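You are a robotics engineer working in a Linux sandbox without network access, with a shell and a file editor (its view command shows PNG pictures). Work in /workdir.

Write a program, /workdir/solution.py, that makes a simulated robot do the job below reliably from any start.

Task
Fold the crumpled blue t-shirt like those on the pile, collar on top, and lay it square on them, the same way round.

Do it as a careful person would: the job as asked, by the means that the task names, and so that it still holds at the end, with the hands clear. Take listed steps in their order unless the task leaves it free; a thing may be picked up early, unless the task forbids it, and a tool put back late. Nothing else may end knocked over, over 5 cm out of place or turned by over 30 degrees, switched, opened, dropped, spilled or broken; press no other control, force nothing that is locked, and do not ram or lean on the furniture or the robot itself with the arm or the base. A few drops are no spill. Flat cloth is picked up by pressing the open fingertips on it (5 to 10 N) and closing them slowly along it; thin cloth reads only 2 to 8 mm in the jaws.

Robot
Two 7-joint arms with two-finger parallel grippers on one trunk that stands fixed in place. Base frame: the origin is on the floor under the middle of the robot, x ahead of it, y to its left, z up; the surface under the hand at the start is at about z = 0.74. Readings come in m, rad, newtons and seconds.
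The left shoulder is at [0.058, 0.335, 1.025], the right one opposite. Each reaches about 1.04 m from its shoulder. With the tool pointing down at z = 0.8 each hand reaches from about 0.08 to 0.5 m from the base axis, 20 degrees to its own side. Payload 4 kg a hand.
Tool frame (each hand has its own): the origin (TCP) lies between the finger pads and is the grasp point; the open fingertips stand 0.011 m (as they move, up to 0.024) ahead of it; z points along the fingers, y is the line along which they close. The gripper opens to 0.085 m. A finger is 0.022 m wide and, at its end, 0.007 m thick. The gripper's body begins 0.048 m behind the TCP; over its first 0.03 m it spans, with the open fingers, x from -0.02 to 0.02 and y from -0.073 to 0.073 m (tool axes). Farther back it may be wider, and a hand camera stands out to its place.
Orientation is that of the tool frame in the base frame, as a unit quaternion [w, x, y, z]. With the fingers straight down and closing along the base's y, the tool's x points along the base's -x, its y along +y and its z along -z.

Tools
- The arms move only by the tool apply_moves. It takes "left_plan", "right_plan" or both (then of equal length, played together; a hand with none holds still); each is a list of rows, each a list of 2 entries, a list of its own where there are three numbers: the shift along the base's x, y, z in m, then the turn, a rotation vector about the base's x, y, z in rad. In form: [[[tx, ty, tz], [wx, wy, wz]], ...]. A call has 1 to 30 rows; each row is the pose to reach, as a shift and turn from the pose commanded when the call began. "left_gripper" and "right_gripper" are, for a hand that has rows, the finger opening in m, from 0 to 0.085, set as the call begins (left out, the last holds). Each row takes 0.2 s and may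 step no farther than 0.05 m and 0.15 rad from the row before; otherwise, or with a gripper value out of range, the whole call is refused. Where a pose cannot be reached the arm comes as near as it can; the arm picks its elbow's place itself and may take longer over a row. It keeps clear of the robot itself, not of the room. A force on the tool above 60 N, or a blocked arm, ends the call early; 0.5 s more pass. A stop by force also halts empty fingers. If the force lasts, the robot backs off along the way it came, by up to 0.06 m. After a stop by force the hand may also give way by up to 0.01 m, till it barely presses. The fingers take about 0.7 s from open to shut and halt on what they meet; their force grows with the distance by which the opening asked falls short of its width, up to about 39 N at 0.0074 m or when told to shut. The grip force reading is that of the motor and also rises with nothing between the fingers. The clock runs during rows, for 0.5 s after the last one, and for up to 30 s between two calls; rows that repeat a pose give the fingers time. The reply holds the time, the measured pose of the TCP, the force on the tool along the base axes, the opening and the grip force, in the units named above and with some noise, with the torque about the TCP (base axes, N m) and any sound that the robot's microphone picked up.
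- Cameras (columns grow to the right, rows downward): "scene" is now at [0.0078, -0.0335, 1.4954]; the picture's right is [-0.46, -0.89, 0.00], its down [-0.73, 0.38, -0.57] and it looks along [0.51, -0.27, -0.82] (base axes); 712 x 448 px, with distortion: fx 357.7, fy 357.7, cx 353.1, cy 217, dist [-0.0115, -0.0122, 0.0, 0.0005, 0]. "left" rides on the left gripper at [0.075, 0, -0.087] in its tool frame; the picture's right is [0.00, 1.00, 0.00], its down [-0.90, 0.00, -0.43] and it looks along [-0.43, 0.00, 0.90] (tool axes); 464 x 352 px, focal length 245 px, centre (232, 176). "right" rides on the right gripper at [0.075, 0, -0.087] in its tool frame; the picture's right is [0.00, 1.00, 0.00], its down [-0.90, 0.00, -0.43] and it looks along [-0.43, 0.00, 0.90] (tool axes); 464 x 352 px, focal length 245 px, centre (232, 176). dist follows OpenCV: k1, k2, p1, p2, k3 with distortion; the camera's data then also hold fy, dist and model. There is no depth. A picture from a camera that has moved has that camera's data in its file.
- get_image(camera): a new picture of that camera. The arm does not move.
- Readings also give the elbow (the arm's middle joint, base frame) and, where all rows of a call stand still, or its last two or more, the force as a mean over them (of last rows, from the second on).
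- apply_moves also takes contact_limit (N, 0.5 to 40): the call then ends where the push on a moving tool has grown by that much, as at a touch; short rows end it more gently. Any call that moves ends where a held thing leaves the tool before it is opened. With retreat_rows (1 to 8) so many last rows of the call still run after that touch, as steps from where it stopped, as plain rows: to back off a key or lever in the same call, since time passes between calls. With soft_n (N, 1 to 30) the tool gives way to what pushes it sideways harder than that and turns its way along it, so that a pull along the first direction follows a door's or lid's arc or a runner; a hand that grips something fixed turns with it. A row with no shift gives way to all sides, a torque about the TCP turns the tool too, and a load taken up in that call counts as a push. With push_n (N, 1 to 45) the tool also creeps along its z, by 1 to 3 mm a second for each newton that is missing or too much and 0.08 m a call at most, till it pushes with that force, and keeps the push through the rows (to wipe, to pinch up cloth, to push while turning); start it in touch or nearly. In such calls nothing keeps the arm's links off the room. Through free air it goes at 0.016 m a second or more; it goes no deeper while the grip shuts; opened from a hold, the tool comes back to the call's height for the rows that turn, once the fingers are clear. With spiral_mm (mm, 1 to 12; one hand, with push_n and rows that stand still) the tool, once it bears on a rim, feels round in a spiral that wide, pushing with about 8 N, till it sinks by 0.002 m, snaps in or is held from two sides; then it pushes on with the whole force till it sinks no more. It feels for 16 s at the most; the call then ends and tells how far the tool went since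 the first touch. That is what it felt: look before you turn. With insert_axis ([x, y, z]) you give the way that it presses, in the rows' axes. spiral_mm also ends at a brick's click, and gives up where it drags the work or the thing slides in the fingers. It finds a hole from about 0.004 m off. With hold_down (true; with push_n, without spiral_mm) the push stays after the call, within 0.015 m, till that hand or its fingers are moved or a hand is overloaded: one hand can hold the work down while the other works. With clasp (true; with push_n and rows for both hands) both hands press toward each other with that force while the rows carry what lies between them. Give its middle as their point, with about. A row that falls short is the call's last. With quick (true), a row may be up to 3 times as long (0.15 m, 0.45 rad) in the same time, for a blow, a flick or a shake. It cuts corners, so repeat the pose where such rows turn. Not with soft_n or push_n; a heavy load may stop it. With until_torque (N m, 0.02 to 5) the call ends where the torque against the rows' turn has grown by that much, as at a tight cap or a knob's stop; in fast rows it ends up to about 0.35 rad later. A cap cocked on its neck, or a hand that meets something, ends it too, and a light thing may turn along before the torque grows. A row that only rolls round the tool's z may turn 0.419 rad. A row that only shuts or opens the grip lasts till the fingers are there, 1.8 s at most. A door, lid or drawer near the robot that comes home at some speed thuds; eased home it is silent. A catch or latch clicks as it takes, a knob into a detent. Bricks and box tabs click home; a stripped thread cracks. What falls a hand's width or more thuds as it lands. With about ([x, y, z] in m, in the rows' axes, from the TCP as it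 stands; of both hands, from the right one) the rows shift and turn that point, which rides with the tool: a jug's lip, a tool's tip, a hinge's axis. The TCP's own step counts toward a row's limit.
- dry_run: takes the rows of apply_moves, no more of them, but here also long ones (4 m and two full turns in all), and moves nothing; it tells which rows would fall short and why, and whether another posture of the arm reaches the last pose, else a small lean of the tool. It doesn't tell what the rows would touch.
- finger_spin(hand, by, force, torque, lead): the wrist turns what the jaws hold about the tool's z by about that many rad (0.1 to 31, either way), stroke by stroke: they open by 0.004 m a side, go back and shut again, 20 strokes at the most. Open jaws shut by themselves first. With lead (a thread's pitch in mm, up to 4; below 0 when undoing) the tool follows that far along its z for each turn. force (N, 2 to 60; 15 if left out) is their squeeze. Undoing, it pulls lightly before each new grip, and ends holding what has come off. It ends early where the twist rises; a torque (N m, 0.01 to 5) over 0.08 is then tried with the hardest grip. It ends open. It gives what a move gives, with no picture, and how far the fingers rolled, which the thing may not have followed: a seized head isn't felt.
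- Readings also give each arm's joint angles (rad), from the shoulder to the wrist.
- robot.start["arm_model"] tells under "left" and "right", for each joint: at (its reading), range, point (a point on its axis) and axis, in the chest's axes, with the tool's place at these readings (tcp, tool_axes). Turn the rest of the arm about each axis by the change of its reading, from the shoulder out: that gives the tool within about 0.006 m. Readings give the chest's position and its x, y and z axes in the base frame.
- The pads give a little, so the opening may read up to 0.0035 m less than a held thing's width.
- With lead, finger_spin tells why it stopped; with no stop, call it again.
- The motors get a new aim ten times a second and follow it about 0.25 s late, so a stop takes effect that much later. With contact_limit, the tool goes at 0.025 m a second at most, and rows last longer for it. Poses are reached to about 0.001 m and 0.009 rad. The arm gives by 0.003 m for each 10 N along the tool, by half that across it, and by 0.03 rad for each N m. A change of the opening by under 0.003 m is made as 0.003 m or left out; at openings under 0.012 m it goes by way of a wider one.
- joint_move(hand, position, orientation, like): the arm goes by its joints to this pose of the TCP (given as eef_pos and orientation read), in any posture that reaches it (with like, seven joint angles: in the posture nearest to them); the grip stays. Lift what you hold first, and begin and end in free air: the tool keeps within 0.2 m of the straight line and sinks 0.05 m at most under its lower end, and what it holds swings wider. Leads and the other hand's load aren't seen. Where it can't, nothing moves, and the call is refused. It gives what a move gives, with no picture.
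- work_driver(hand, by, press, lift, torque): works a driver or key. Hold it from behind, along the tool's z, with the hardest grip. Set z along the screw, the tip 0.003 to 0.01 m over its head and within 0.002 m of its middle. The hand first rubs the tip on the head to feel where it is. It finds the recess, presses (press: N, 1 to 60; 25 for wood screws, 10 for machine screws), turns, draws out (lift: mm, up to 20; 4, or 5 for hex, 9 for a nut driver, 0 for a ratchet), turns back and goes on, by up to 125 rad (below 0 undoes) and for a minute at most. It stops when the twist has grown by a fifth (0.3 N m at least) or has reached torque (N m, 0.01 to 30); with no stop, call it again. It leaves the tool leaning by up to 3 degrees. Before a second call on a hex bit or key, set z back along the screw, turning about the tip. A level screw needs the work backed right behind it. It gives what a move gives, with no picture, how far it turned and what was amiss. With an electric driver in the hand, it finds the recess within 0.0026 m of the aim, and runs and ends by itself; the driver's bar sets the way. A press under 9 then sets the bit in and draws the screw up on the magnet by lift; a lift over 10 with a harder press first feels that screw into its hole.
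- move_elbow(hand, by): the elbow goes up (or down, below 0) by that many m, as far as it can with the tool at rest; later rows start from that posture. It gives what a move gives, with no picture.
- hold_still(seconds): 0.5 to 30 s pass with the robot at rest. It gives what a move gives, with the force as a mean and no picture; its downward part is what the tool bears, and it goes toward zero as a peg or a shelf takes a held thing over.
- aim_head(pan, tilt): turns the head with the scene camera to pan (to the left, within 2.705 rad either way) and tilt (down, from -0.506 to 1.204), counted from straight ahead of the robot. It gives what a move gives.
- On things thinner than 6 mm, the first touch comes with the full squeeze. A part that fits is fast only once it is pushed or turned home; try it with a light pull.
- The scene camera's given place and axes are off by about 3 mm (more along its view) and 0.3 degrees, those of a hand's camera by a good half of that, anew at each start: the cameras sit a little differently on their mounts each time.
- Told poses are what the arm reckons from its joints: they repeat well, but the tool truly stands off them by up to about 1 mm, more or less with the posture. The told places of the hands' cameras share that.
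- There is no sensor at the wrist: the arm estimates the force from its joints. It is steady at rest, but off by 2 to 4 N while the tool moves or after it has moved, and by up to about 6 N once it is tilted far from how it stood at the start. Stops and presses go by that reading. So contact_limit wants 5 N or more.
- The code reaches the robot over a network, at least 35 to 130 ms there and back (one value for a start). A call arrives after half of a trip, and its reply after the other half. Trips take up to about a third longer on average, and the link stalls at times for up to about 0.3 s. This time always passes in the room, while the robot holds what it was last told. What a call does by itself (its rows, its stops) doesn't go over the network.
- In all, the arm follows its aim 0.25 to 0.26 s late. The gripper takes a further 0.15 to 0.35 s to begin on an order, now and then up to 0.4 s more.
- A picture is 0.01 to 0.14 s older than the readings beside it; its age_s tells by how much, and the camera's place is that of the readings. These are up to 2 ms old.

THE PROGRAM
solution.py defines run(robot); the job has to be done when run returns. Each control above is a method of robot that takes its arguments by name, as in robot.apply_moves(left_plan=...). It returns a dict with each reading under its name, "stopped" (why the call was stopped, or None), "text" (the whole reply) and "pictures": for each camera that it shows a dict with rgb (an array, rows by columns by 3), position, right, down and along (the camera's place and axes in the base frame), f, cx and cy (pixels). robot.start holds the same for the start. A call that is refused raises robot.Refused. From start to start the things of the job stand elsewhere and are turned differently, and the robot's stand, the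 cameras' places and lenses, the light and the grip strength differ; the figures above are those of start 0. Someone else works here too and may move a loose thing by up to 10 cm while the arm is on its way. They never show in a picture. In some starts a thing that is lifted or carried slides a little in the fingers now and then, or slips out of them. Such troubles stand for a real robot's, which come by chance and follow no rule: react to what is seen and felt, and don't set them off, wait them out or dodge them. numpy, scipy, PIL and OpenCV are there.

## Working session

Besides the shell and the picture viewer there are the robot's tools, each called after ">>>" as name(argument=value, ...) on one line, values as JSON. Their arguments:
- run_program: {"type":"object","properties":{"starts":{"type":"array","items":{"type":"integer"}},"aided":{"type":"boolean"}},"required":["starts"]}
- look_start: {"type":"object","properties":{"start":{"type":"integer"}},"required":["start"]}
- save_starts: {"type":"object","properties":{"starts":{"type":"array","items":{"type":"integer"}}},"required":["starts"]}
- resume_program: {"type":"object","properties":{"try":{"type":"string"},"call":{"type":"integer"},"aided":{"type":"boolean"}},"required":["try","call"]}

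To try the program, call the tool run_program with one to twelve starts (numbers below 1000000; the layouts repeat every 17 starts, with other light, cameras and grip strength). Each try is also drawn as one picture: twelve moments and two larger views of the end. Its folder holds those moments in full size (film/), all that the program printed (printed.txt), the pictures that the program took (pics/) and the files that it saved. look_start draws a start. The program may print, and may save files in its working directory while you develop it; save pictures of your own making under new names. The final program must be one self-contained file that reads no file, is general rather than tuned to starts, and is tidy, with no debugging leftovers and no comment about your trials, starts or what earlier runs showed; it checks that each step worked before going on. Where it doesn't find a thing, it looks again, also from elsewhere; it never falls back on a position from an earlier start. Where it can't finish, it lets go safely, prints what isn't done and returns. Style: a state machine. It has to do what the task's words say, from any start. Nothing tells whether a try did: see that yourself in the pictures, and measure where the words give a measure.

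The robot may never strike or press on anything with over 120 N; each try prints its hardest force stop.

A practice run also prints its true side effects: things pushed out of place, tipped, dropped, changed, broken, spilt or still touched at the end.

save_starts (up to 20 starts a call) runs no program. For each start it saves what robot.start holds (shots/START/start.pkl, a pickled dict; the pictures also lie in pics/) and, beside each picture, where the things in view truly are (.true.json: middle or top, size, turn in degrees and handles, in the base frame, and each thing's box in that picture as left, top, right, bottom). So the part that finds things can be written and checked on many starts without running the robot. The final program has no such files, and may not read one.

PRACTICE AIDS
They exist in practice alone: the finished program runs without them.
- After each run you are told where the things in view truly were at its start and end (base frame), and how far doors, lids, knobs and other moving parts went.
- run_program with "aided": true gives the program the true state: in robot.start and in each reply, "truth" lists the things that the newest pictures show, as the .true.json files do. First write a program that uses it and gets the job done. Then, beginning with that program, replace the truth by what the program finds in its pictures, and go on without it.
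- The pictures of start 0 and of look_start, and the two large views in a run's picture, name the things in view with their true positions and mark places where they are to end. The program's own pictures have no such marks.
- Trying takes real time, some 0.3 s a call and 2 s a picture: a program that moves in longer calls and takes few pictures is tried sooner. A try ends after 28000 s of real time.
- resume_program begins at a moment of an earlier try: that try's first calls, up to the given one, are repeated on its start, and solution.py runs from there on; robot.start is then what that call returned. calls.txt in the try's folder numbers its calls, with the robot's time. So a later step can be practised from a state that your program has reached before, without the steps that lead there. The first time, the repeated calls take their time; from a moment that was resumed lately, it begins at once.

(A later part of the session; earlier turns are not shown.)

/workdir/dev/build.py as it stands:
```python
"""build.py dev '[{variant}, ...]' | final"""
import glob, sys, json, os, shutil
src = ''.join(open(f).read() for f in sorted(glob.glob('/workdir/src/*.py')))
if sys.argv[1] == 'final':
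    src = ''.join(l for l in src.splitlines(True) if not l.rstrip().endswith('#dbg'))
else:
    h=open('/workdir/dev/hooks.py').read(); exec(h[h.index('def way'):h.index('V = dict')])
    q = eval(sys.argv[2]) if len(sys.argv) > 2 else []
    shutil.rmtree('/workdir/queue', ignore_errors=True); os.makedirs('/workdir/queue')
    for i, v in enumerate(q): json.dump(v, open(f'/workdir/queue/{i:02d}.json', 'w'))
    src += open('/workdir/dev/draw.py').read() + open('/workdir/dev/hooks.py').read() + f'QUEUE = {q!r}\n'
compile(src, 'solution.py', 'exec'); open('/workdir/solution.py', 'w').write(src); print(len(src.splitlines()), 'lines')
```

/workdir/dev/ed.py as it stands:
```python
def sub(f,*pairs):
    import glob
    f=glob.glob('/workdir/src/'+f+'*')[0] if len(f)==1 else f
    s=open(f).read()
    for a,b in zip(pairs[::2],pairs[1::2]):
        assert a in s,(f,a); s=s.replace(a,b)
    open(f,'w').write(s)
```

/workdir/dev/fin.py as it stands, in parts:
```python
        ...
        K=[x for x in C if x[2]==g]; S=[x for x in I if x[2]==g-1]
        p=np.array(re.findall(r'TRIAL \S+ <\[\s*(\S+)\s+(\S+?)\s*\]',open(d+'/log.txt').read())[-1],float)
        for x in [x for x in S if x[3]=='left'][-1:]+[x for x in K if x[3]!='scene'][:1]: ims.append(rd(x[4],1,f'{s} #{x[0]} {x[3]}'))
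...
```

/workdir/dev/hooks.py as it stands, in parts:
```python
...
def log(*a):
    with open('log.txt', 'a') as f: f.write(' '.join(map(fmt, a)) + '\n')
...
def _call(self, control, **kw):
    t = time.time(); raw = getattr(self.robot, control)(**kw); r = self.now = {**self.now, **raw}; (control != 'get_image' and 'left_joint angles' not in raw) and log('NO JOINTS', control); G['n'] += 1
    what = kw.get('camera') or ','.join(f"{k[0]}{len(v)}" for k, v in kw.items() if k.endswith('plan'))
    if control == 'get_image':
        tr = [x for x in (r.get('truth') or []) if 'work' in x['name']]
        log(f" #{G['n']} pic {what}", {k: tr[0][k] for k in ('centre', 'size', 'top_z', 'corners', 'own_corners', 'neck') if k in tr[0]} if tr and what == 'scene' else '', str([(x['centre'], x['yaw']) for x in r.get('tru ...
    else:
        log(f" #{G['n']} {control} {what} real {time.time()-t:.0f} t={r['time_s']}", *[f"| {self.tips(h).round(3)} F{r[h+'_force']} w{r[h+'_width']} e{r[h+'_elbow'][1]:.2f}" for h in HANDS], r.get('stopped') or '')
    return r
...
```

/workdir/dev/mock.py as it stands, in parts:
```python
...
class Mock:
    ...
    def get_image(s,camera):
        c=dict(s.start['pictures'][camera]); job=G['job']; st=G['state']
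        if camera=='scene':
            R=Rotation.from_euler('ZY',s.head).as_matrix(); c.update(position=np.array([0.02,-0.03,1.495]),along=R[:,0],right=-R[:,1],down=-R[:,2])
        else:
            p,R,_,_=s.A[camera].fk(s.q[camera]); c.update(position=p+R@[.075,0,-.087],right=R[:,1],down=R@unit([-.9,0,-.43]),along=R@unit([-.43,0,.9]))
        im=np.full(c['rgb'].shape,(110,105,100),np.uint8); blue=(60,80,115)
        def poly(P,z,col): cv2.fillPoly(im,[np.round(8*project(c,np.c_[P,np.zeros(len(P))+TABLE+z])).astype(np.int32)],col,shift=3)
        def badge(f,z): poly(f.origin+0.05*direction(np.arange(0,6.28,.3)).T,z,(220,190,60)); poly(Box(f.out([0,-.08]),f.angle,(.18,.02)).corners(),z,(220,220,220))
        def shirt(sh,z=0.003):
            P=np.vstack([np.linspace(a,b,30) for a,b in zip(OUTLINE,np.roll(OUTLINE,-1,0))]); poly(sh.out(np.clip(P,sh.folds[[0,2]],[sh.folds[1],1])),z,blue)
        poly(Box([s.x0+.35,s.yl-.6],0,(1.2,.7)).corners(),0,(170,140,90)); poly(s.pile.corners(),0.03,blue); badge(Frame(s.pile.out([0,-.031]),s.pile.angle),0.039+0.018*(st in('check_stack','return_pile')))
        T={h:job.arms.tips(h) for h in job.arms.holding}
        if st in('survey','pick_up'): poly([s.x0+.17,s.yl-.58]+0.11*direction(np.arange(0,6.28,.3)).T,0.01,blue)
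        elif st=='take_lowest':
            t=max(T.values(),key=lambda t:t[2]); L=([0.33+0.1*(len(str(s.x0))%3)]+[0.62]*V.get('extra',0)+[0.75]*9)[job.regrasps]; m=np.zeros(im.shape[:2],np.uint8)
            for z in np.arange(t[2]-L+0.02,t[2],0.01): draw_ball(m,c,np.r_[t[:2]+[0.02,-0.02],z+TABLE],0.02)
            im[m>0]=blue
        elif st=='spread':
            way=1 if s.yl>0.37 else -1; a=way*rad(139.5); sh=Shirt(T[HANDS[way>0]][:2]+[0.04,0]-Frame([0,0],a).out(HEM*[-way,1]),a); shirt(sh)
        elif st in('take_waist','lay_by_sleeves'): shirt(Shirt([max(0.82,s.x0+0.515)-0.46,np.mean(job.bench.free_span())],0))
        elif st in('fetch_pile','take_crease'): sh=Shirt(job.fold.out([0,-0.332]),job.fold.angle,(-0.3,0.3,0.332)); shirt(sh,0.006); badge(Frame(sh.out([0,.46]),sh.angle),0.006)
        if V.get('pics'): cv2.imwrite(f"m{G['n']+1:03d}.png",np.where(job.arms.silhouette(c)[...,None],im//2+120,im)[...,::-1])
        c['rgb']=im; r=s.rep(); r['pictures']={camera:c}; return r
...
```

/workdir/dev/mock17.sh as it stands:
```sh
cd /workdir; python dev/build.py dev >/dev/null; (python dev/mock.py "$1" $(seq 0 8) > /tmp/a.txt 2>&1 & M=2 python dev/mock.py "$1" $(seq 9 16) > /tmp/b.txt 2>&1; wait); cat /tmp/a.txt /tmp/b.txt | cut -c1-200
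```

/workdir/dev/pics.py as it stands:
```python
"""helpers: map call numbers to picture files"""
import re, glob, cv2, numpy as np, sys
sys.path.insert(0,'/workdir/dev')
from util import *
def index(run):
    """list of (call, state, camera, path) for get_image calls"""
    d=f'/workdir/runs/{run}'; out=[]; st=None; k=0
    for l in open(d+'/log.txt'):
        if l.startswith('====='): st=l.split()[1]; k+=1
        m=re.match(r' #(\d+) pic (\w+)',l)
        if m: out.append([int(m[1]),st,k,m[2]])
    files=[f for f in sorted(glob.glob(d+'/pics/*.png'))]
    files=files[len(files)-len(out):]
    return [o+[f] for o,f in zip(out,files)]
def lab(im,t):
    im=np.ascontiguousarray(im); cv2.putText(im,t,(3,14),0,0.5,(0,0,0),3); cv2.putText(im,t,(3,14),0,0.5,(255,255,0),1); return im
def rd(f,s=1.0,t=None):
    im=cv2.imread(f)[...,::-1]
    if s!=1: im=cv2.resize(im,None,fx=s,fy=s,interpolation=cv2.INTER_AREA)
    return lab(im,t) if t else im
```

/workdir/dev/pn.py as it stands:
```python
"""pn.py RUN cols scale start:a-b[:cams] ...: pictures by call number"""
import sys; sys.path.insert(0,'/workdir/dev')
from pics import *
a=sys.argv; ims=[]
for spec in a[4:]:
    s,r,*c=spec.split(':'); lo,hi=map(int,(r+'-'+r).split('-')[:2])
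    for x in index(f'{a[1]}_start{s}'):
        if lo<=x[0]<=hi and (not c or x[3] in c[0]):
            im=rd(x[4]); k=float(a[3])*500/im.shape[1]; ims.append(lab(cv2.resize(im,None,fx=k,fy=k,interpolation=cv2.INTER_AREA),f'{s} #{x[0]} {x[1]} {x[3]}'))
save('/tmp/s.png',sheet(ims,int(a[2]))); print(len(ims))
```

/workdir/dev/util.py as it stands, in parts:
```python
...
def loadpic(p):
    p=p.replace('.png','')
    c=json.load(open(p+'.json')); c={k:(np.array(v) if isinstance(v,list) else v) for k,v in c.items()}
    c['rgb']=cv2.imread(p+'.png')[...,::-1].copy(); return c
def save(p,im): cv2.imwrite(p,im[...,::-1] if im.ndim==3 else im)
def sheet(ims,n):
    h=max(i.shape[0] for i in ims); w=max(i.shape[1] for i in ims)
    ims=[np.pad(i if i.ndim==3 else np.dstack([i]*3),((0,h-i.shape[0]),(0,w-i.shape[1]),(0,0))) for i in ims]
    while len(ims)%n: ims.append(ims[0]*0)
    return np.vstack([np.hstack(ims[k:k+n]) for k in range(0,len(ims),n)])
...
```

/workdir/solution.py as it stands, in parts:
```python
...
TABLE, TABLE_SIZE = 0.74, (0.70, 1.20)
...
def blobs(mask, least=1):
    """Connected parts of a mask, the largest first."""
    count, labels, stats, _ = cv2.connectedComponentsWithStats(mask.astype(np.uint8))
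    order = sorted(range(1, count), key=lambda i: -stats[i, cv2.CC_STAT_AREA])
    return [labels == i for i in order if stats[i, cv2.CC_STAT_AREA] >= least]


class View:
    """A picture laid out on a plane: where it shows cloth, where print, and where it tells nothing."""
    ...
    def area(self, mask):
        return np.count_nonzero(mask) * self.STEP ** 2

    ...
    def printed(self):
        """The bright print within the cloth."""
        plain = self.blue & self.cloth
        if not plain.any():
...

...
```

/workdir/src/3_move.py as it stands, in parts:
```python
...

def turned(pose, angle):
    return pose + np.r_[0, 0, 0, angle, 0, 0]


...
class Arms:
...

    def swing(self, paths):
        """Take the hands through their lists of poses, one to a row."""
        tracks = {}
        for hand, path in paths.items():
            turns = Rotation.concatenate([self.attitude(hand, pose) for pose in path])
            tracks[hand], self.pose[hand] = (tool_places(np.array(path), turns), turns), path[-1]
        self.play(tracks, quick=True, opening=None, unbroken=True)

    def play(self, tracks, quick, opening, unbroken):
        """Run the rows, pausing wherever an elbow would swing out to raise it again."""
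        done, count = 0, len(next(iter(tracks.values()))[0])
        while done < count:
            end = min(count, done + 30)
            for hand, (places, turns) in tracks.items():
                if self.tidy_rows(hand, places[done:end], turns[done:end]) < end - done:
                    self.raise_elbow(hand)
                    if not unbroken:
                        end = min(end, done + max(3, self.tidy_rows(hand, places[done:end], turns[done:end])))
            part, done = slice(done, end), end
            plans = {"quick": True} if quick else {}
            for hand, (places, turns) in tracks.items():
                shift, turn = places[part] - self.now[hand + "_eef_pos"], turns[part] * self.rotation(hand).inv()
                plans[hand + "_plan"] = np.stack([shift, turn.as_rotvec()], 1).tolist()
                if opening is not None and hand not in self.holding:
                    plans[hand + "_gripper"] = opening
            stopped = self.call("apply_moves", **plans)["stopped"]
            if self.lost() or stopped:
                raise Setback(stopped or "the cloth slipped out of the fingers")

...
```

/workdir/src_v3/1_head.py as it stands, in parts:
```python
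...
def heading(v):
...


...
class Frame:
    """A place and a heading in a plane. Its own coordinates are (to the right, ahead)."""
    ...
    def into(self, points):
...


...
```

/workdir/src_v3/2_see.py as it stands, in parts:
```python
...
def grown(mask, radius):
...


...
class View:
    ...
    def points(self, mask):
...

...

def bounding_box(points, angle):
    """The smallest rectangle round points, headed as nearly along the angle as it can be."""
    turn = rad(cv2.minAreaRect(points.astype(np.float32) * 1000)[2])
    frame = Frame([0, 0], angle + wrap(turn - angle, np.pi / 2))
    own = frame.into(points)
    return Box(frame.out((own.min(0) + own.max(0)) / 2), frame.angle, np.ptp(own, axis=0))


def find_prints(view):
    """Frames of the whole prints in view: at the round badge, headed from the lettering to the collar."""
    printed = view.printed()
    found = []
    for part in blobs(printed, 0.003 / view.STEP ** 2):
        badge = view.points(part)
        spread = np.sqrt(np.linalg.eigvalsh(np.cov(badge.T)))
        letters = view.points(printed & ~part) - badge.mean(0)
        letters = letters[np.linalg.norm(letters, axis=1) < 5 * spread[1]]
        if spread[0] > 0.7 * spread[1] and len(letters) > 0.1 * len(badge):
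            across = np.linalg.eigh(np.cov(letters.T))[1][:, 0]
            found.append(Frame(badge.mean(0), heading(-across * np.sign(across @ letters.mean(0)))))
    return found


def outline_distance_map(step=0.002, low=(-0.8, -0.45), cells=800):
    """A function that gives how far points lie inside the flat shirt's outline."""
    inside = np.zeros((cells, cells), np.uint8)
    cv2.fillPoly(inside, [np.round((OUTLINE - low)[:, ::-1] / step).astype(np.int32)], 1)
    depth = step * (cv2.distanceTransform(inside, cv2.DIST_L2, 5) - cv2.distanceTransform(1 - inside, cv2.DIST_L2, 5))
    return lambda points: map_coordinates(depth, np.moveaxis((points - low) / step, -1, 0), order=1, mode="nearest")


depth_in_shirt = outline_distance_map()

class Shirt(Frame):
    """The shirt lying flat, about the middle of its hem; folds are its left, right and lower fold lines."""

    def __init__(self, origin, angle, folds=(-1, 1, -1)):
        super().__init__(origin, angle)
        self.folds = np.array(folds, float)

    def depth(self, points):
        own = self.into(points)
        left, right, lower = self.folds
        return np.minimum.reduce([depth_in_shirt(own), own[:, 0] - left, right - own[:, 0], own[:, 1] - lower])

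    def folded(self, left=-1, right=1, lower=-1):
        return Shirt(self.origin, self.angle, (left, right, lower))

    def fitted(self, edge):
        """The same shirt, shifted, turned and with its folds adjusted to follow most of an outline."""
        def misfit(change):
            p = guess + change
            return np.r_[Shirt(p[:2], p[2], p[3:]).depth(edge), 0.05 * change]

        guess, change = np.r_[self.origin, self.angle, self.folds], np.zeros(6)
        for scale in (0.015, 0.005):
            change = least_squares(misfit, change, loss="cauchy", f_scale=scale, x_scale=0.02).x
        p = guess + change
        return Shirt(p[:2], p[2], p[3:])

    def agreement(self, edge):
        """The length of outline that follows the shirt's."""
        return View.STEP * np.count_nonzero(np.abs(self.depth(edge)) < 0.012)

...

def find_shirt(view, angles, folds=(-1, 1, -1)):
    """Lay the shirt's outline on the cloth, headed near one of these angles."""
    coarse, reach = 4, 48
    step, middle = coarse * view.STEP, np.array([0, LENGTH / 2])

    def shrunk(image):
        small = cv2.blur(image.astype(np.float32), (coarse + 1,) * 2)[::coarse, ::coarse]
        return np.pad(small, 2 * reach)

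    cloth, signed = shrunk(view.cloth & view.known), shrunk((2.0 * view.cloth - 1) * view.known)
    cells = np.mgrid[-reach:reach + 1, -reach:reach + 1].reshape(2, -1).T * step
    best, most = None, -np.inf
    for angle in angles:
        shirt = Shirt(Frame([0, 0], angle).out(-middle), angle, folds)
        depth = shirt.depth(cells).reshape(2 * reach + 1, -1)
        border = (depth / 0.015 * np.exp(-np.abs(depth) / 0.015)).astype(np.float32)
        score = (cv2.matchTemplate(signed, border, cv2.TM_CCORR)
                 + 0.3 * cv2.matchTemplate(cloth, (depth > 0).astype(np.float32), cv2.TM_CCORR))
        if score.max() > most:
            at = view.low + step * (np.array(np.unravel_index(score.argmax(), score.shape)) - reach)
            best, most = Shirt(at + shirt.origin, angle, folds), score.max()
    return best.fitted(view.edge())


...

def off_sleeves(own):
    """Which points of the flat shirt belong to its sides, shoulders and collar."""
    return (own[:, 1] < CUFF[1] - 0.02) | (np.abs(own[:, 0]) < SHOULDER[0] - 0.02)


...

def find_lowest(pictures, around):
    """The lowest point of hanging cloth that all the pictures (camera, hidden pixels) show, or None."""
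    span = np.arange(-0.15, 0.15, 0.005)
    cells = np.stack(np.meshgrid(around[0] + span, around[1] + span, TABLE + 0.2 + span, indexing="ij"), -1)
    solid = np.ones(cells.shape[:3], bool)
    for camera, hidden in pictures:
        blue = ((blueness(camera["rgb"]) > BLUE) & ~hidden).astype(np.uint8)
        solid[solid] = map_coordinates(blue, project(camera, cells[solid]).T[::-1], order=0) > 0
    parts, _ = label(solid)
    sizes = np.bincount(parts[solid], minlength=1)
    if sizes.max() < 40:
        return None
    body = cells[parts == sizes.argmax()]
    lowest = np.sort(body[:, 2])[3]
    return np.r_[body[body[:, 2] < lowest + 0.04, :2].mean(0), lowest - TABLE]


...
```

View /tmp/s.png

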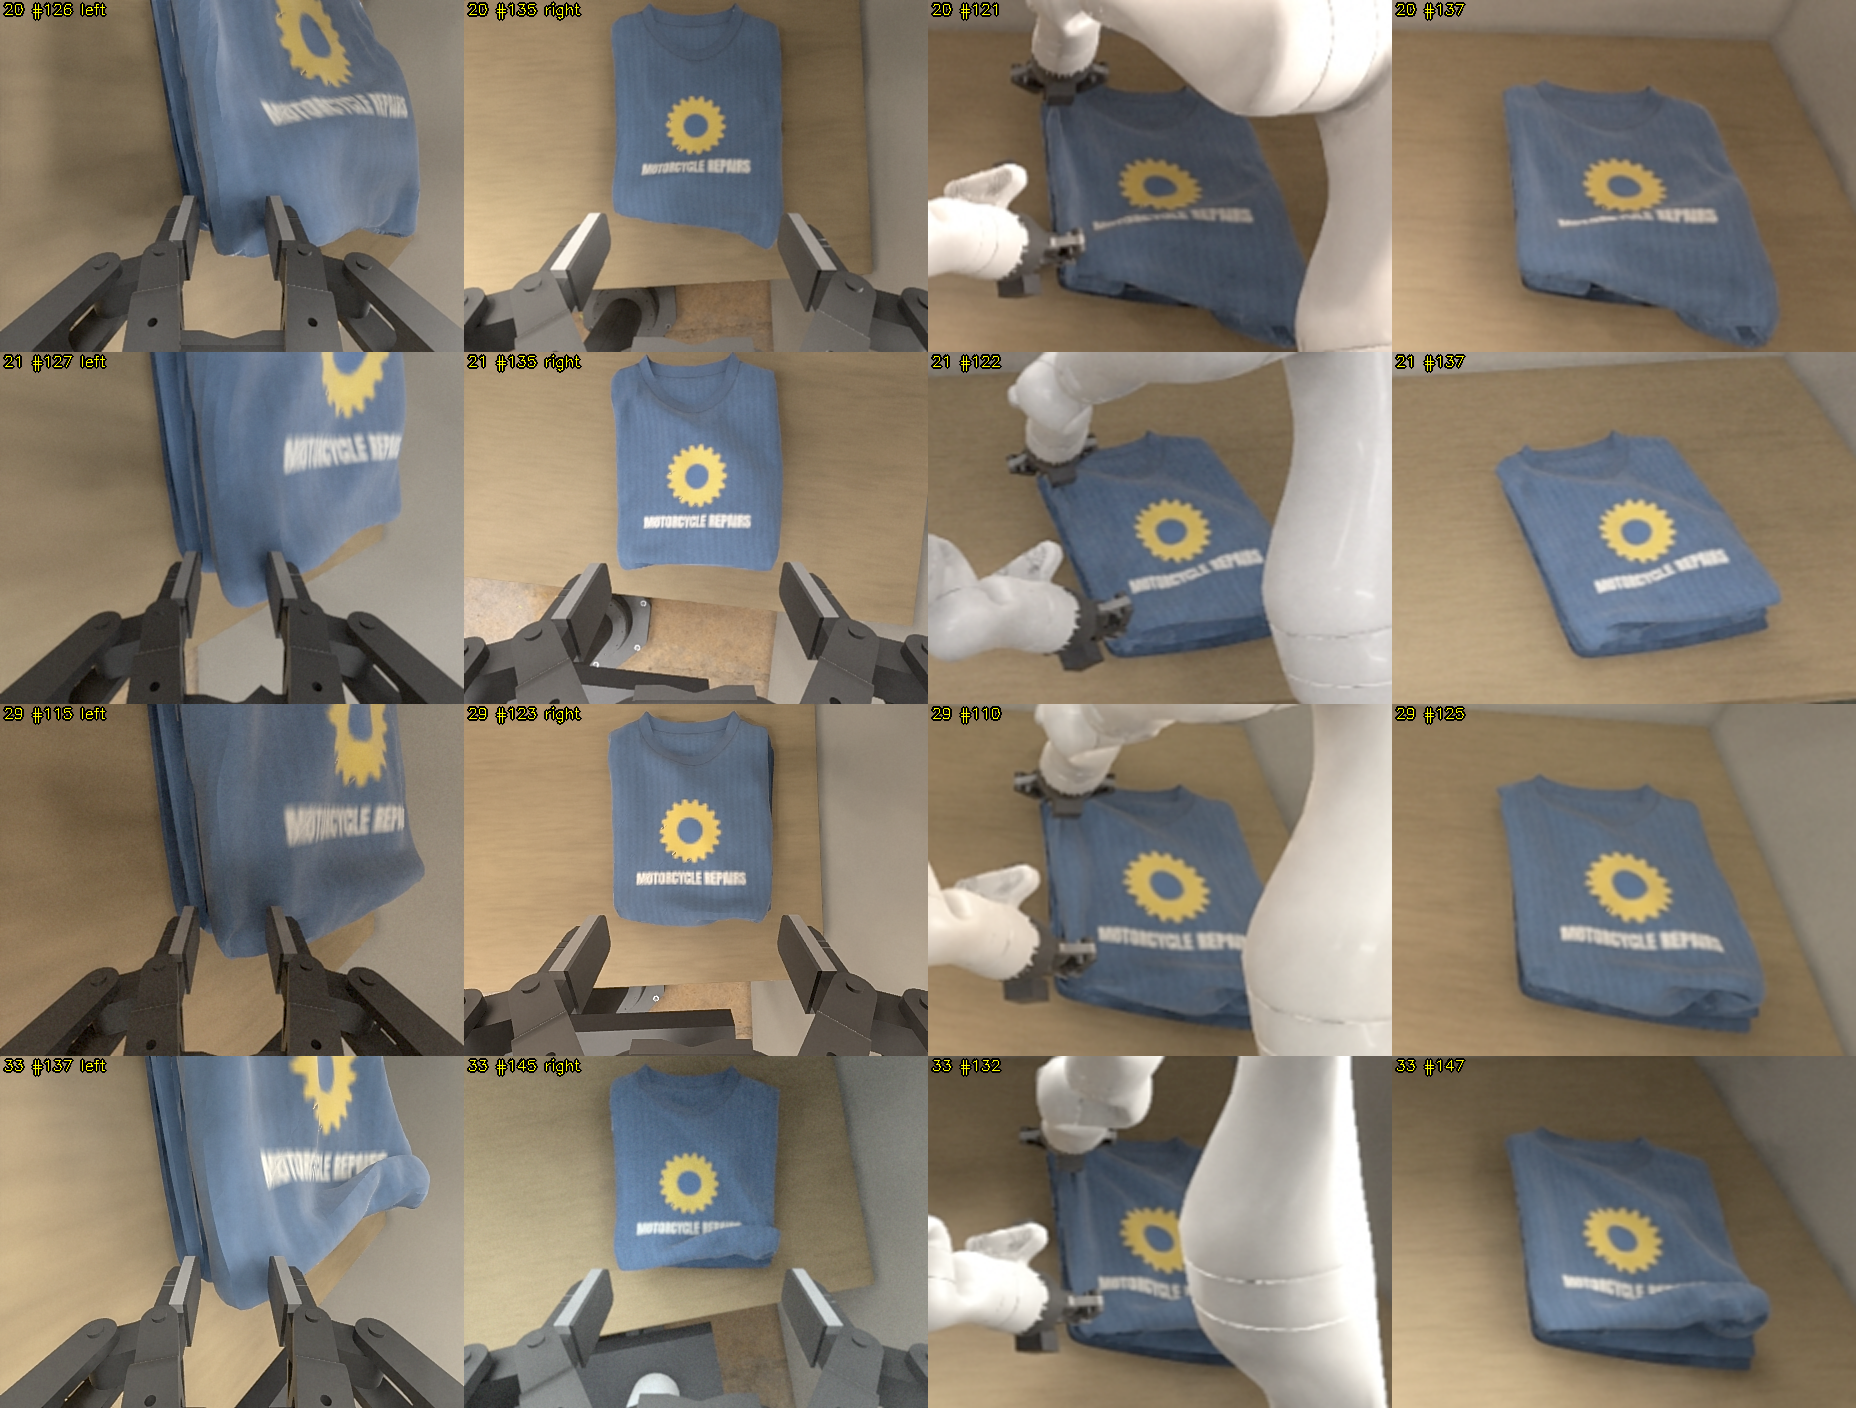

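```bash
cd /workdir && cat > dev/st.py <<'EOF'
"""st.py RUN [starts]: true corners during stack in pile coordinates (mm): u right, v ahead, h over the pile"""
import sys,re,glob,numpy as np
for d in sorted(glob.glob(f'/workdir/runs/{sys.argv[1]}_*')):
    s=d.split('start')[-1]; T=open(d+'/log.txt').read()
    if (sys.argv[2:] and s not in sys.argv[2:]) or 'TRIAL' not in T: continue
    x,y,a=map(float,re.findall(r'TRIAL \S+ <\[\s*(\S+)\s+(\S+?)\s*\] (\S+)',T)[0]); a=np.radians(a)
    M=np.array([[np.sin(a),-np.cos(a),0],[np.cos(a),np.sin(a),0],[0,0,1]]); f=lambda p:'(%4d %4d %3d)'%tuple(1000*M@(np.array(p)-[x,y,0.779]))
    print('==',s,*re.findall(r'waist (\S+)\n',T),'   hemL hemR tipL tipR | top | corners')
    for l in T[T.index('===== stack'):].split('===== return')[0].splitlines():
        if 'pic scene {' in l:
            t=eval(l[l.index('{'):l.index('}')+1]); print(l.split()[0],*map(f,t['own_corners']),'|',round(1000*(t['top_z']-.779)),round(1000*(t['centre'][2]-.779)),'|',*([f(c)[:10] for c in t['corners']] if t['top_z']<.9 else []))
EOF
python dev/st.py 014; python dev/pn.py 014 3 1.3 20:117 29:106 21:118 33:119 33:127 23:124
```

```text
== 20 0.3085    hemL hemR tipL tipR | top | corners
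#115 (-495  -68 184) (-395 -136 -26) (-322 -140 -38) (-332  -91 237) | 439 232 |
#117 (-156 -117 269) ( -65  -44  64) ( -87   63  51) (-104   44 331) | 546 334 |
#119 ( 101 -116  21) ( -20  -60   2) ( -42   49   4) ( 164   39  41) | 252 86 |
#121 (  90 -112  16) ( -19  -60   2) ( -42   49   1) (  60   52   6) | 50 13 | (-127  170 (-132 -173 ( 134 -234 ( 144  165
#125 (  90 -112  16) ( -18  -60   2) ( -42   49   1) (  61   52   6) | 50 12 | (-112  178 (-137 -172 ( 133 -234 ( 144  165
#137 (  90 -112  16) ( -18  -60   2) ( -42   49   1) (  61   52   6) | 50 12 | (-147  157 (-139 -172 ( 133 -234 ( 144  165
== 21 0.3128    hemL hemR tipL tipR | top | corners
#116 (-295   80 329) (-328  121  59) (-358   25 -38) (-352   99 241) | 436 241 |
#118 (-106  103 416) (-147   59 155) ( -70   57  50) (-122   38 323) | 540 340 |
#120 ( 167   96 132) (  50   62  27) ( -34   47   3) ( 143   35  38) | 248 92 |
#122 ( -39  100  11) (  20   79  13) ( -34   48   1) (  54   46  14) | 48 15 | ( 137  167 (-129  162 (-129 -177 ( 121 -175
#126 ( -38   98   9) (  21   79  14) ( -34   48   1) (  55   46  14) | 48 15 | ( 137  167 (-139  150 (-128 -175 ( 123 -175
#137 ( -38   98   8) (  21   79  14) ( -34   48   1) (  55   46  14) | 48 15 | ( 137  167 (-148  151 (-128 -175 ( 123 -175
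== 29 0.3232    hemL hemR tipL tipR | top | corners
#104 (-280   11 329) (-305   94  68) (-353  -15 -37) (-359   44 241) | 441 248 |
#106 (-102  120 430) (-198   66 193) ( -64   52  51) (-119   45 329) | 547 344 |
#108 ( 162  117 142) (  26   62  18) ( -29   37   2) ( 142   40  41) | 256 98 |
#110 ( -40  121   2) (  -2   60   5) ( -29   38   1) (  51   48  18) | 63 17 | ( 124  157 (-138  143 (-134 -168 ( 134 -145
#114 ( -39  120   2) (  -2   60   5) ( -29   38   1) (  53   49  17) | 61 17 | ( 126  155 (-146  150 (-134 -168 ( 134 -145
#125 ( -39  120   2) (  -2   60   5) ( -29   38   1) (  53   49  17) | 62 17 | ( 125  155 (-153  152 (-133 -170 ( 134 -145
== 33 0.3138    hemL hemR tipL tipR | top | corners
#117 (-363   18 341) (-380   33  54) (-452  -26 -38) (-463   46 247) | 443 255 |
#119 (-103  142 440) (-127  114 153) ( -74   43  52) (-109   43 321) | 547 355 |
#121 ( 173  140 155) (  43  104  16) ( -45   31   1) ( 151   39  34) | 258 103 |
#123 ( -51  144   2) (  14  102   2) ( -45   31   1) (  62   51   9) | 56 12 | (-125  167 (-131 -172 ( 139 -154 ( 134  154
#127 (-114  142 440) (-133  110 148) (-106   40  49) (-109   45 317) | 544 351 |
#129 ( 171  141 123) (  20  100  11) ( -41   28   1) ( 162   42   4) | 226 81 |
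#132 ( -49  145   2) (  14  100   2) ( -42   28   1) (  66   53  13) | 67 14 | (-125  167 (-129 -171 ( 125 -143 ( 144  147
#136 ( -48  145   2) (  14   99   2) ( -42   28   1) (  66   53  13) | 66 13 | (-137  154 (-126 -172 ( 125 -144 ( 145  146
#147 ( -49  145   2) (  14   99   2) ( -42   28   1) (  66   53  13) | 66 13 | (-147  160 (-128 -171 ( 124 -144 ( 145  146
6
```

View /tmp/s.png

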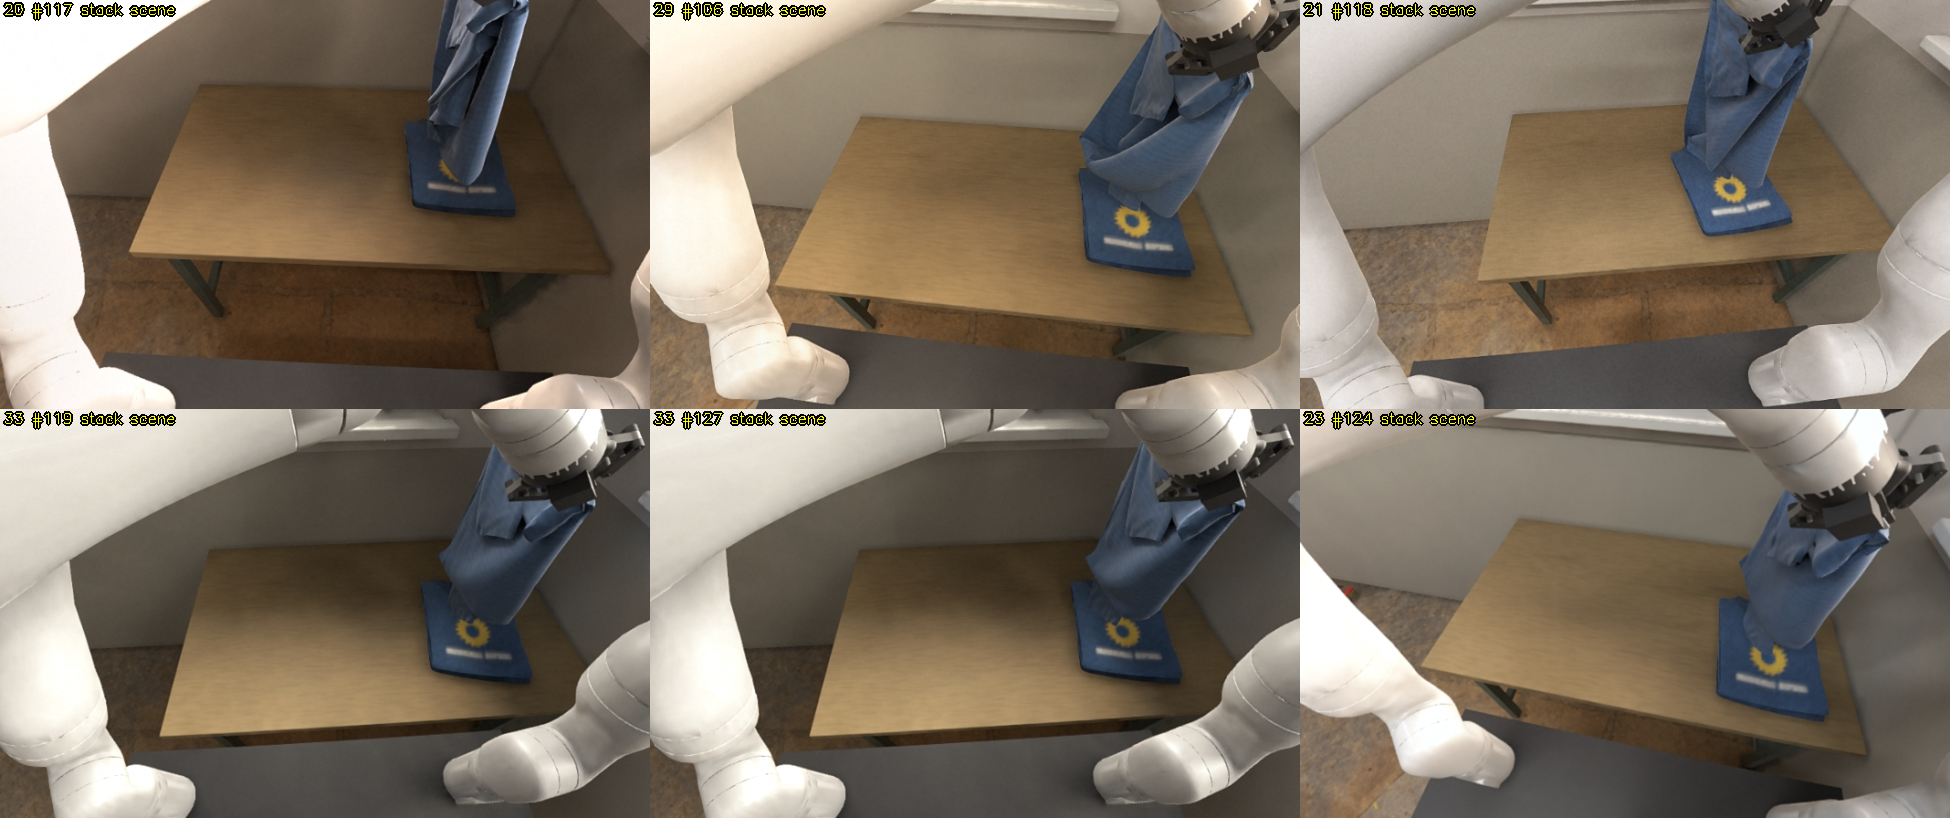

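```bash
cd /workdir && cat > dev/lib.py <<'EOF'
import sys; sys.path.insert(0,'/workdir/dev')
from pics import index, lab, rd
from util import loadpic, save, sheet, start as load_start
exec(compile(open('/workdir/solution.py').read(),'/workdir/solution.py','exec'))
def log(*a): pass
def flat(c,h,lo=(0.12,-1.28),hi=(1.28,0.98)): return View(c,np.zeros(c['rgb'].shape[:2],bool),lo,hi,lambda x,y:(x,y,TABLE+h))
EOF
cat > /tmp/t.py <<'EOF'
exec(open('/workdir/dev/lib.py').read())
c=loadpic(index('014_start30')[0][4]); v=flat(c,0.03,(0.4,-0.85),(0.9,-0.35))
Z=lambda a:cv2.resize(np.ascontiguousarray(a[::-1,::-1]),None,fx=2,fy=2,interpolation=0)
ims=[Z(v.rgb),Z((np.dstack([v.printed(),v.cloth,v.blue])*255).astype(np.uint8))]
I={x[0]:x[4] for x in index('014_start32')}
ims+=[cv2.imread('runs/014_start32/film.png')[600:,696:1224,::-1],rd(I[73]),cv2.resize(rd(I[89])[:150,512:],None,fx=2.6,fy=2.6),cv2.resize(rd(I[93])[90:170,370:470],None,fx=5,fy=5,interpolation=2)]
save('/tmp/s.png',sheet(ims,3)); print([v.area(b) for b in blobs(v.printed(),20)])
EOF
python /tmp/t.py
```

```text
[np.float64(0.0131375)]
```

View /tmp/s.png

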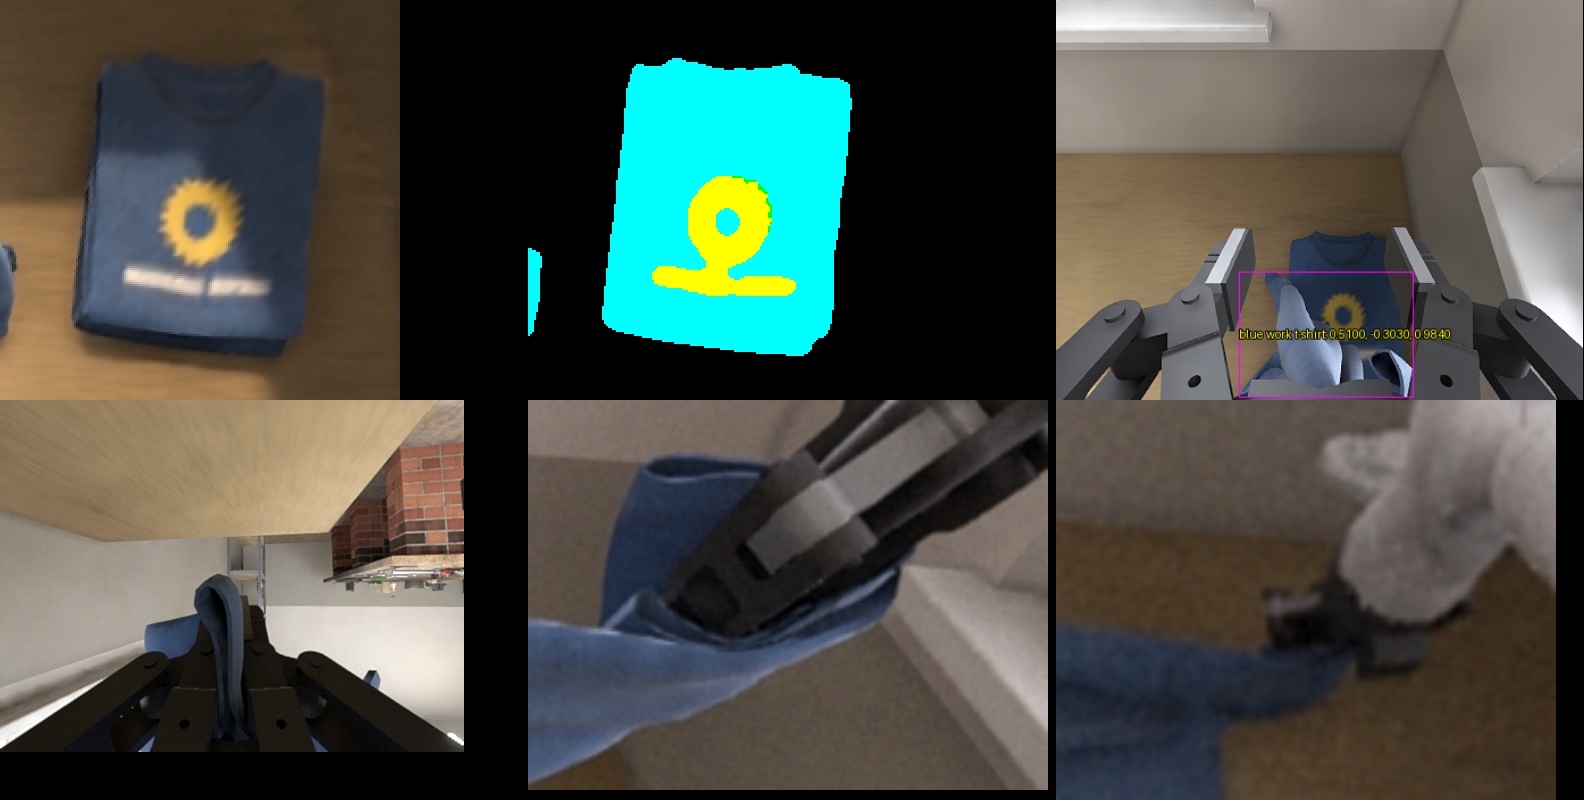

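```bash
cd /workdir && cat > dev/seq.py <<'EOF'
import sys,re,glob
for p in sys.argv[1:]:
  for d in sorted(glob.glob(f'/workdir/runs/{p}_*')):
    o=[]; st=''
    for l in open(d+'/log.txt'):
        if l.startswith('====='):
            st=l.split()[1]
            if st not in('survey','take_lowest'): o.append(dict(pick_up='P',spread='S',lay_by_sleeves='LAY',take_waist='w',fold_in_half='half',fetch_pile='f',take_crease='c',stack='STACK',check_stack='chk',return_pile='ret').get(st,st))
        elif l.startswith('LENGTH'): o.append(l.split()[1][1:5])
        elif l.startswith('LOWEST'): o.append('`')
        elif l.startswith('sleeve fit') and st=='spread': m=re.search(r'\] (\S+) \[.*> (\S+) face up (\S)',l); o.append(f"({float(m[1]):.0f},{float(m[2]):.2f}{'^'*int(m[3])})")
        elif l.startswith('SETBACK'): o.append('!!'+l[8:48].strip())
        elif l.startswith('END'): o.append('END '+l.split()[2][:4])
    print(d.split('/')[-1].replace('_start',':'),' '.join(o).replace('` ','`'))
EOF
python dev/seq.py 012 013 014 | sed -E 's/LAY.*/LAY/' | cut -c1-250
```

```text
012:7 experiment END 63.0
013:0 P `.349 ``.738 S (-135,0.81^) LAY
013:1 P `.494 `.762 S (-135,0.88^) LAY
013:10 P `.415 `.795 S (136,0.91^) LAY
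013:12 P `.509 `.797 S (-138,0.93^) LAY
013:15 P `.413 '''.756 S (133,0.84^) LAY
013:16 P `.391 `.750 S (-136,0.85^) LAY
013:2 P `.490 `.742 S (-135,0.94^) LAY
013:3 P `.399 ``.768 S (141,0.91^) LAY
013:4 P `.402 `.743 S (131,0.79^) LAY
013:5 P `.360 `.683 S (108,0.41) P ``.725 S (-126,0.41) P `.734 S (-158,0.38) P `.714 S (-125,0.45) P `.509 `.737 S END 4308
013:7 P `.334 `.744 S (-137,0.65^) LAY
013:8 P `.344 `.759 S (-139,0.91^) LAY
014:17 P `.387 `.734 S (-144,0.91) LAY
014:18 P `.369 ``.722 S (-144,0.84) LAY
014:20 P `.465 `.752 S (134,0.88) LAY
014:21 P `.451 `.751 S (138,0.88) LAY
014:23 P `.297 `.628 `.754 S (-136,0.91) LAY
014:24 P ``.407 `.767 S (-126,0.33^) P `.755 S !!stopped in row 14 (left hand): the held END 1922
014:26 P `.499 `.740 S (138,0.90) LAY
014:27 P `.427 `.723 S (116,0.45) P ``.673 `.704 S (-96,0.33) P `.701 S (139,0.54) P `.703 S (-131,0.72^) P `.678 S (-132,0.82) LAY
014:29 P `.476 `.729 S (138,0.92) LAY
014:30 !!no pile in sight END 30.1
014:32 P `.414 `.706 S (154,0.62^) P `.703 S (-138,0.81) LAY
014:33 P `.503 ``.766 S (143,0.95) LAY
```

```bash
cd /workdir && cp -r src src_v4a && cat > /tmp/e.py <<'EOF'
import sys,re; sys.path.insert(0,'dev')
from ed import sub
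def cut(f,a,b,new=''):
    import glob
    f=glob.glob('/workdir/src/'+f+'*')[0]; s=open(f).read(); i=s.index(a); j=s.index(b,i) if b else len(s); open(f,'w').write(s[:i]+new+s[j:])
open('dev/ed.py','a').write('''
def cut(f,a,b,new=''):
    import glob
    f=glob.glob('/workdir/src/'+f+'*')[0]; s=open(f).read(); i=s.index(a); j=s.index(b,i) if b else len(s); open(f,'w').write(s[:i]+new+s[j:])
''')
cut('2','def bounding_box','def outline_distance_map','''def find_prints(view):
    """Frames of the whole prints in view: at the round yellow badge, headed from the lettering to the collar."""
    printed = view.printed()
    yellow = printed & (view.rgb[..., 1] > 1.25 * view.rgb[..., 2]) & (view.rgb[..., 0] > 1.4 * view.rgb[..., 2])
    found = []
    for part in blobs(yellow, 0.003 / view.STEP ** 2):
        badge = view.points(part)
        spread = np.sqrt(np.linalg.eigvalsh(np.cov(badge.T)))
        letters = view.points(printed & ~grown(part, 5)) - badge.mean(0)
        letters = letters[np.linalg.norm(letters, axis=1) < 5 * spread[1]]
        if spread[0] > 0.7 * spread[1] and len(letters) > 0.1 * len(badge):
            across = np.linalg.eigh(np.cov(letters.T))[1][:, 0]
            found.append(Frame(badge.mean(0), heading(-across * np.sign(across @ letters.mean(0)))))
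    return found


''')
cut('2','def off_sleeves','def find_lowest')
cut('2','class Shirt(Frame)','def find_shirt','''class Shirt(Frame):
    """The shirt lying flat, about the middle of its hem."""

    def depth(self, points):
        return depth_in_shirt(self.into(points))

    def fitted(self, edge):
        """The same shirt, shifted and turned to follow most of an outline."""
        def moved(change):
            return Shirt(self.origin + change[:2], self.angle + change[2])

        best = np.zeros(3)
        for scale in (0.015, 0.005):
            best = least_squares(lambda change: np.r_[moved(change).depth(edge), 0.05 * change], best,
                                 loss="cauchy", f_scale=scale, x_scale=0.02).x
        return moved(best)

    def agreement(self, edge):
        """The length of outline that follows the shirt's."""
        return View.STEP * np.count_nonzero(np.abs(self.depth(edge)) < 0.012)


''')
sub('2','def find_shirt(view, angles, folds=(-1, 1, -1)):','def find_shirt(view, angles):',', angle, folds)',', angle)')
cut('3','    def swing(','    def play(')
sub('dev/mock.py','def shirt(sh,z=0.003):','def shirt(sh,z=0.003,f=np.array([-1,1,-1])):','sh.folds[[0,2]],[sh.folds[1],1]','f[[0,2]],[f[1],1]',',job.fold.angle,(-0.3,0.3,0.332)); shirt(sh,0.006)',',job.fold.angle); shirt(sh,0.006,np.array([-.3,.3,.332]))')
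EOF
python /tmp/e.py; cat dev/draw.py; python dev/build.py dev; cat > /tmp/t.py <<'EOF'
exec(open('/workdir/dev/lib.py').read())
for d in sorted(glob.glob('runs/01[134]_*')):
    o=[]
    for x in index(d[5:]):
        if x[1] in('survey','check_stack') or (x[1]=='take_crease' and x[3]=='scene'):
            v=flat(loadpic(x[4]),0.039); P=find_prints(v); pr=v.printed(); y=pr&(v.rgb[...,1]>1.25*v.rgb[...,2])& (v.rgb[..., 0] > 1.4 * v.rgb[..., 2])
            o.append(f"{x[1][0]}{x[3][0]}{len(P)}:"+','.join('%.0f'%(v.area(b)*1e4) for b in blobs(y,20)))
    print(d[5:],*o)
EOF
python /tmp/t.py
```

```text
def draw(v,shapes=(),pts=(),k=2):
    im=v.rgb.copy(); im[~v.known]//=2; im=cv2.resize(im,None,fx=k,fy=k,interpolation=cv2.INTER_CUBIC)
    P=(np.argwhere(np.ones(im.shape[:2]))-(k-1)/2)*v.STEP/k+v.low
    for s in shapes:
        m=((s.depth(P) if isinstance(s,Shirt) else -s.beyond(P))>0).reshape(im.shape[:2]); im[m&grown(~m,1)]=(255,0,0) if isinstance(s,Shirt) else (255,255,0)
    e=np.round((v.edge()-v.low)/v.STEP*k).astype(int); im[e[:,0],e[:,1]]=(0,255,0)
    for p in pts: cv2.circle(im,tuple(np.round((p[:2]-v.low)[::-1]/v.STEP*k).astype(int).tolist()),3,(255,0,255),-1)
    return im[::-1,::-1].copy()
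1293 lines
011_start7 ss1:57 ss1:57 sr1:62 sr1:62
013_start0 ss1:55 ss1:56 sr1:60 sr1:60
013_start1 ss1:63 ss1:63 sr1:64 sr1:64
013_start10 ss1:59 ss1:59 sr1:59 sr1:59
013_start12 ss1:60 ss1:60 sr1:61 sr1:61
013_start15 ss1:61 ss1:60 sr1:61 sr1:60
013_start16 ss1:64 ss1:64 sr1:63 sr1:62 cr1:64 cs1:57 cs1:57
013_start2 ss1:60 ss1:60 sr1:57 sr1:57
013_start3 ss1:60 ss1:62 sr1:61 sr1:62
013_start4 ss1:64 ss1:64 sr1:62 sr1:62
013_start5 ss1:66 ss1:67 sr1:59 sr1:59
013_start7 ss1:57 ss1:57 sr1:62 sr1:62
013_start8 ss1:60 ss1:60 sr1:57 sr1:57
014_start17 ss1:61 ss1:61 sr1:64 sr1:63 ts1:61,38 ts1:61,38
014_start18 ss1:66 ss1:66 sr1:65 sr1:65 ts2:65,59 ts1:60
014_start20 ss1:68 ss1:68 sr1:63 sr1:62 ts2:58,58 ts2:60,54 cr1:67 cs0:
014_start21 ss1:62 ss1:62 sr1:61 sr1:61 ts2:62,53 ts1:63,56 cr1:67 cs1:72
014_start23 ss1:61 ss1:60 sr1:58 sr1:60 ts2:60,56 ts1:61,56
014_start24 ss1:59 ss1:58 sr1:59 sr1:58
014_start26 ss1:61 ss1:61 sr1:60 sr1:61
014_start27 ss1:67 ss1:67 sr1:64 sr1:64
014_start29 ss1:65 ss1:65 sr1:63 sr1:64 ts2:66,60 ts1:59 cr1:72 cs1:72
014_start30 ss1:67 ss1:67 ss0: ss1:66 ss1:66
014_start32 ss1:63 ss1:63 sr1:60 sr1:59
014_start33 ss1:65 ss1:65 sr1:57 sr1:57 ts2:64,58 ts1:59 cr1:62 cs1:71
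```

```bash
cd /workdir && cat > /tmp/t.py <<'EOF'
exec(open('/workdir/dev/lib.py').read())
Z=lambda a:cv2.resize(np.ascontiguousarray(a[::-1,::-1]),None,fx=2,fy=2,interpolation=0); ims=[]
for r,n,lo in (('20',137,(0.5,-0.6)),('27',133,(0.6,-0.3)),('33',147,(0.25,-0.75))):
    c=loadpic({x[0]:x[4] for x in index('014_start'+r)}[n]); v=flat(c,0.05,lo,np.add(lo,0.5))
    ims+=[Z(v.rgb),Z((np.dstack([v.printed(),v.cloth,v.blue])*255).astype(np.uint8))]
save('/tmp/s.png',sheet(ims,4))
EOF
python /tmp/t.py
```

```text
(no output)
```

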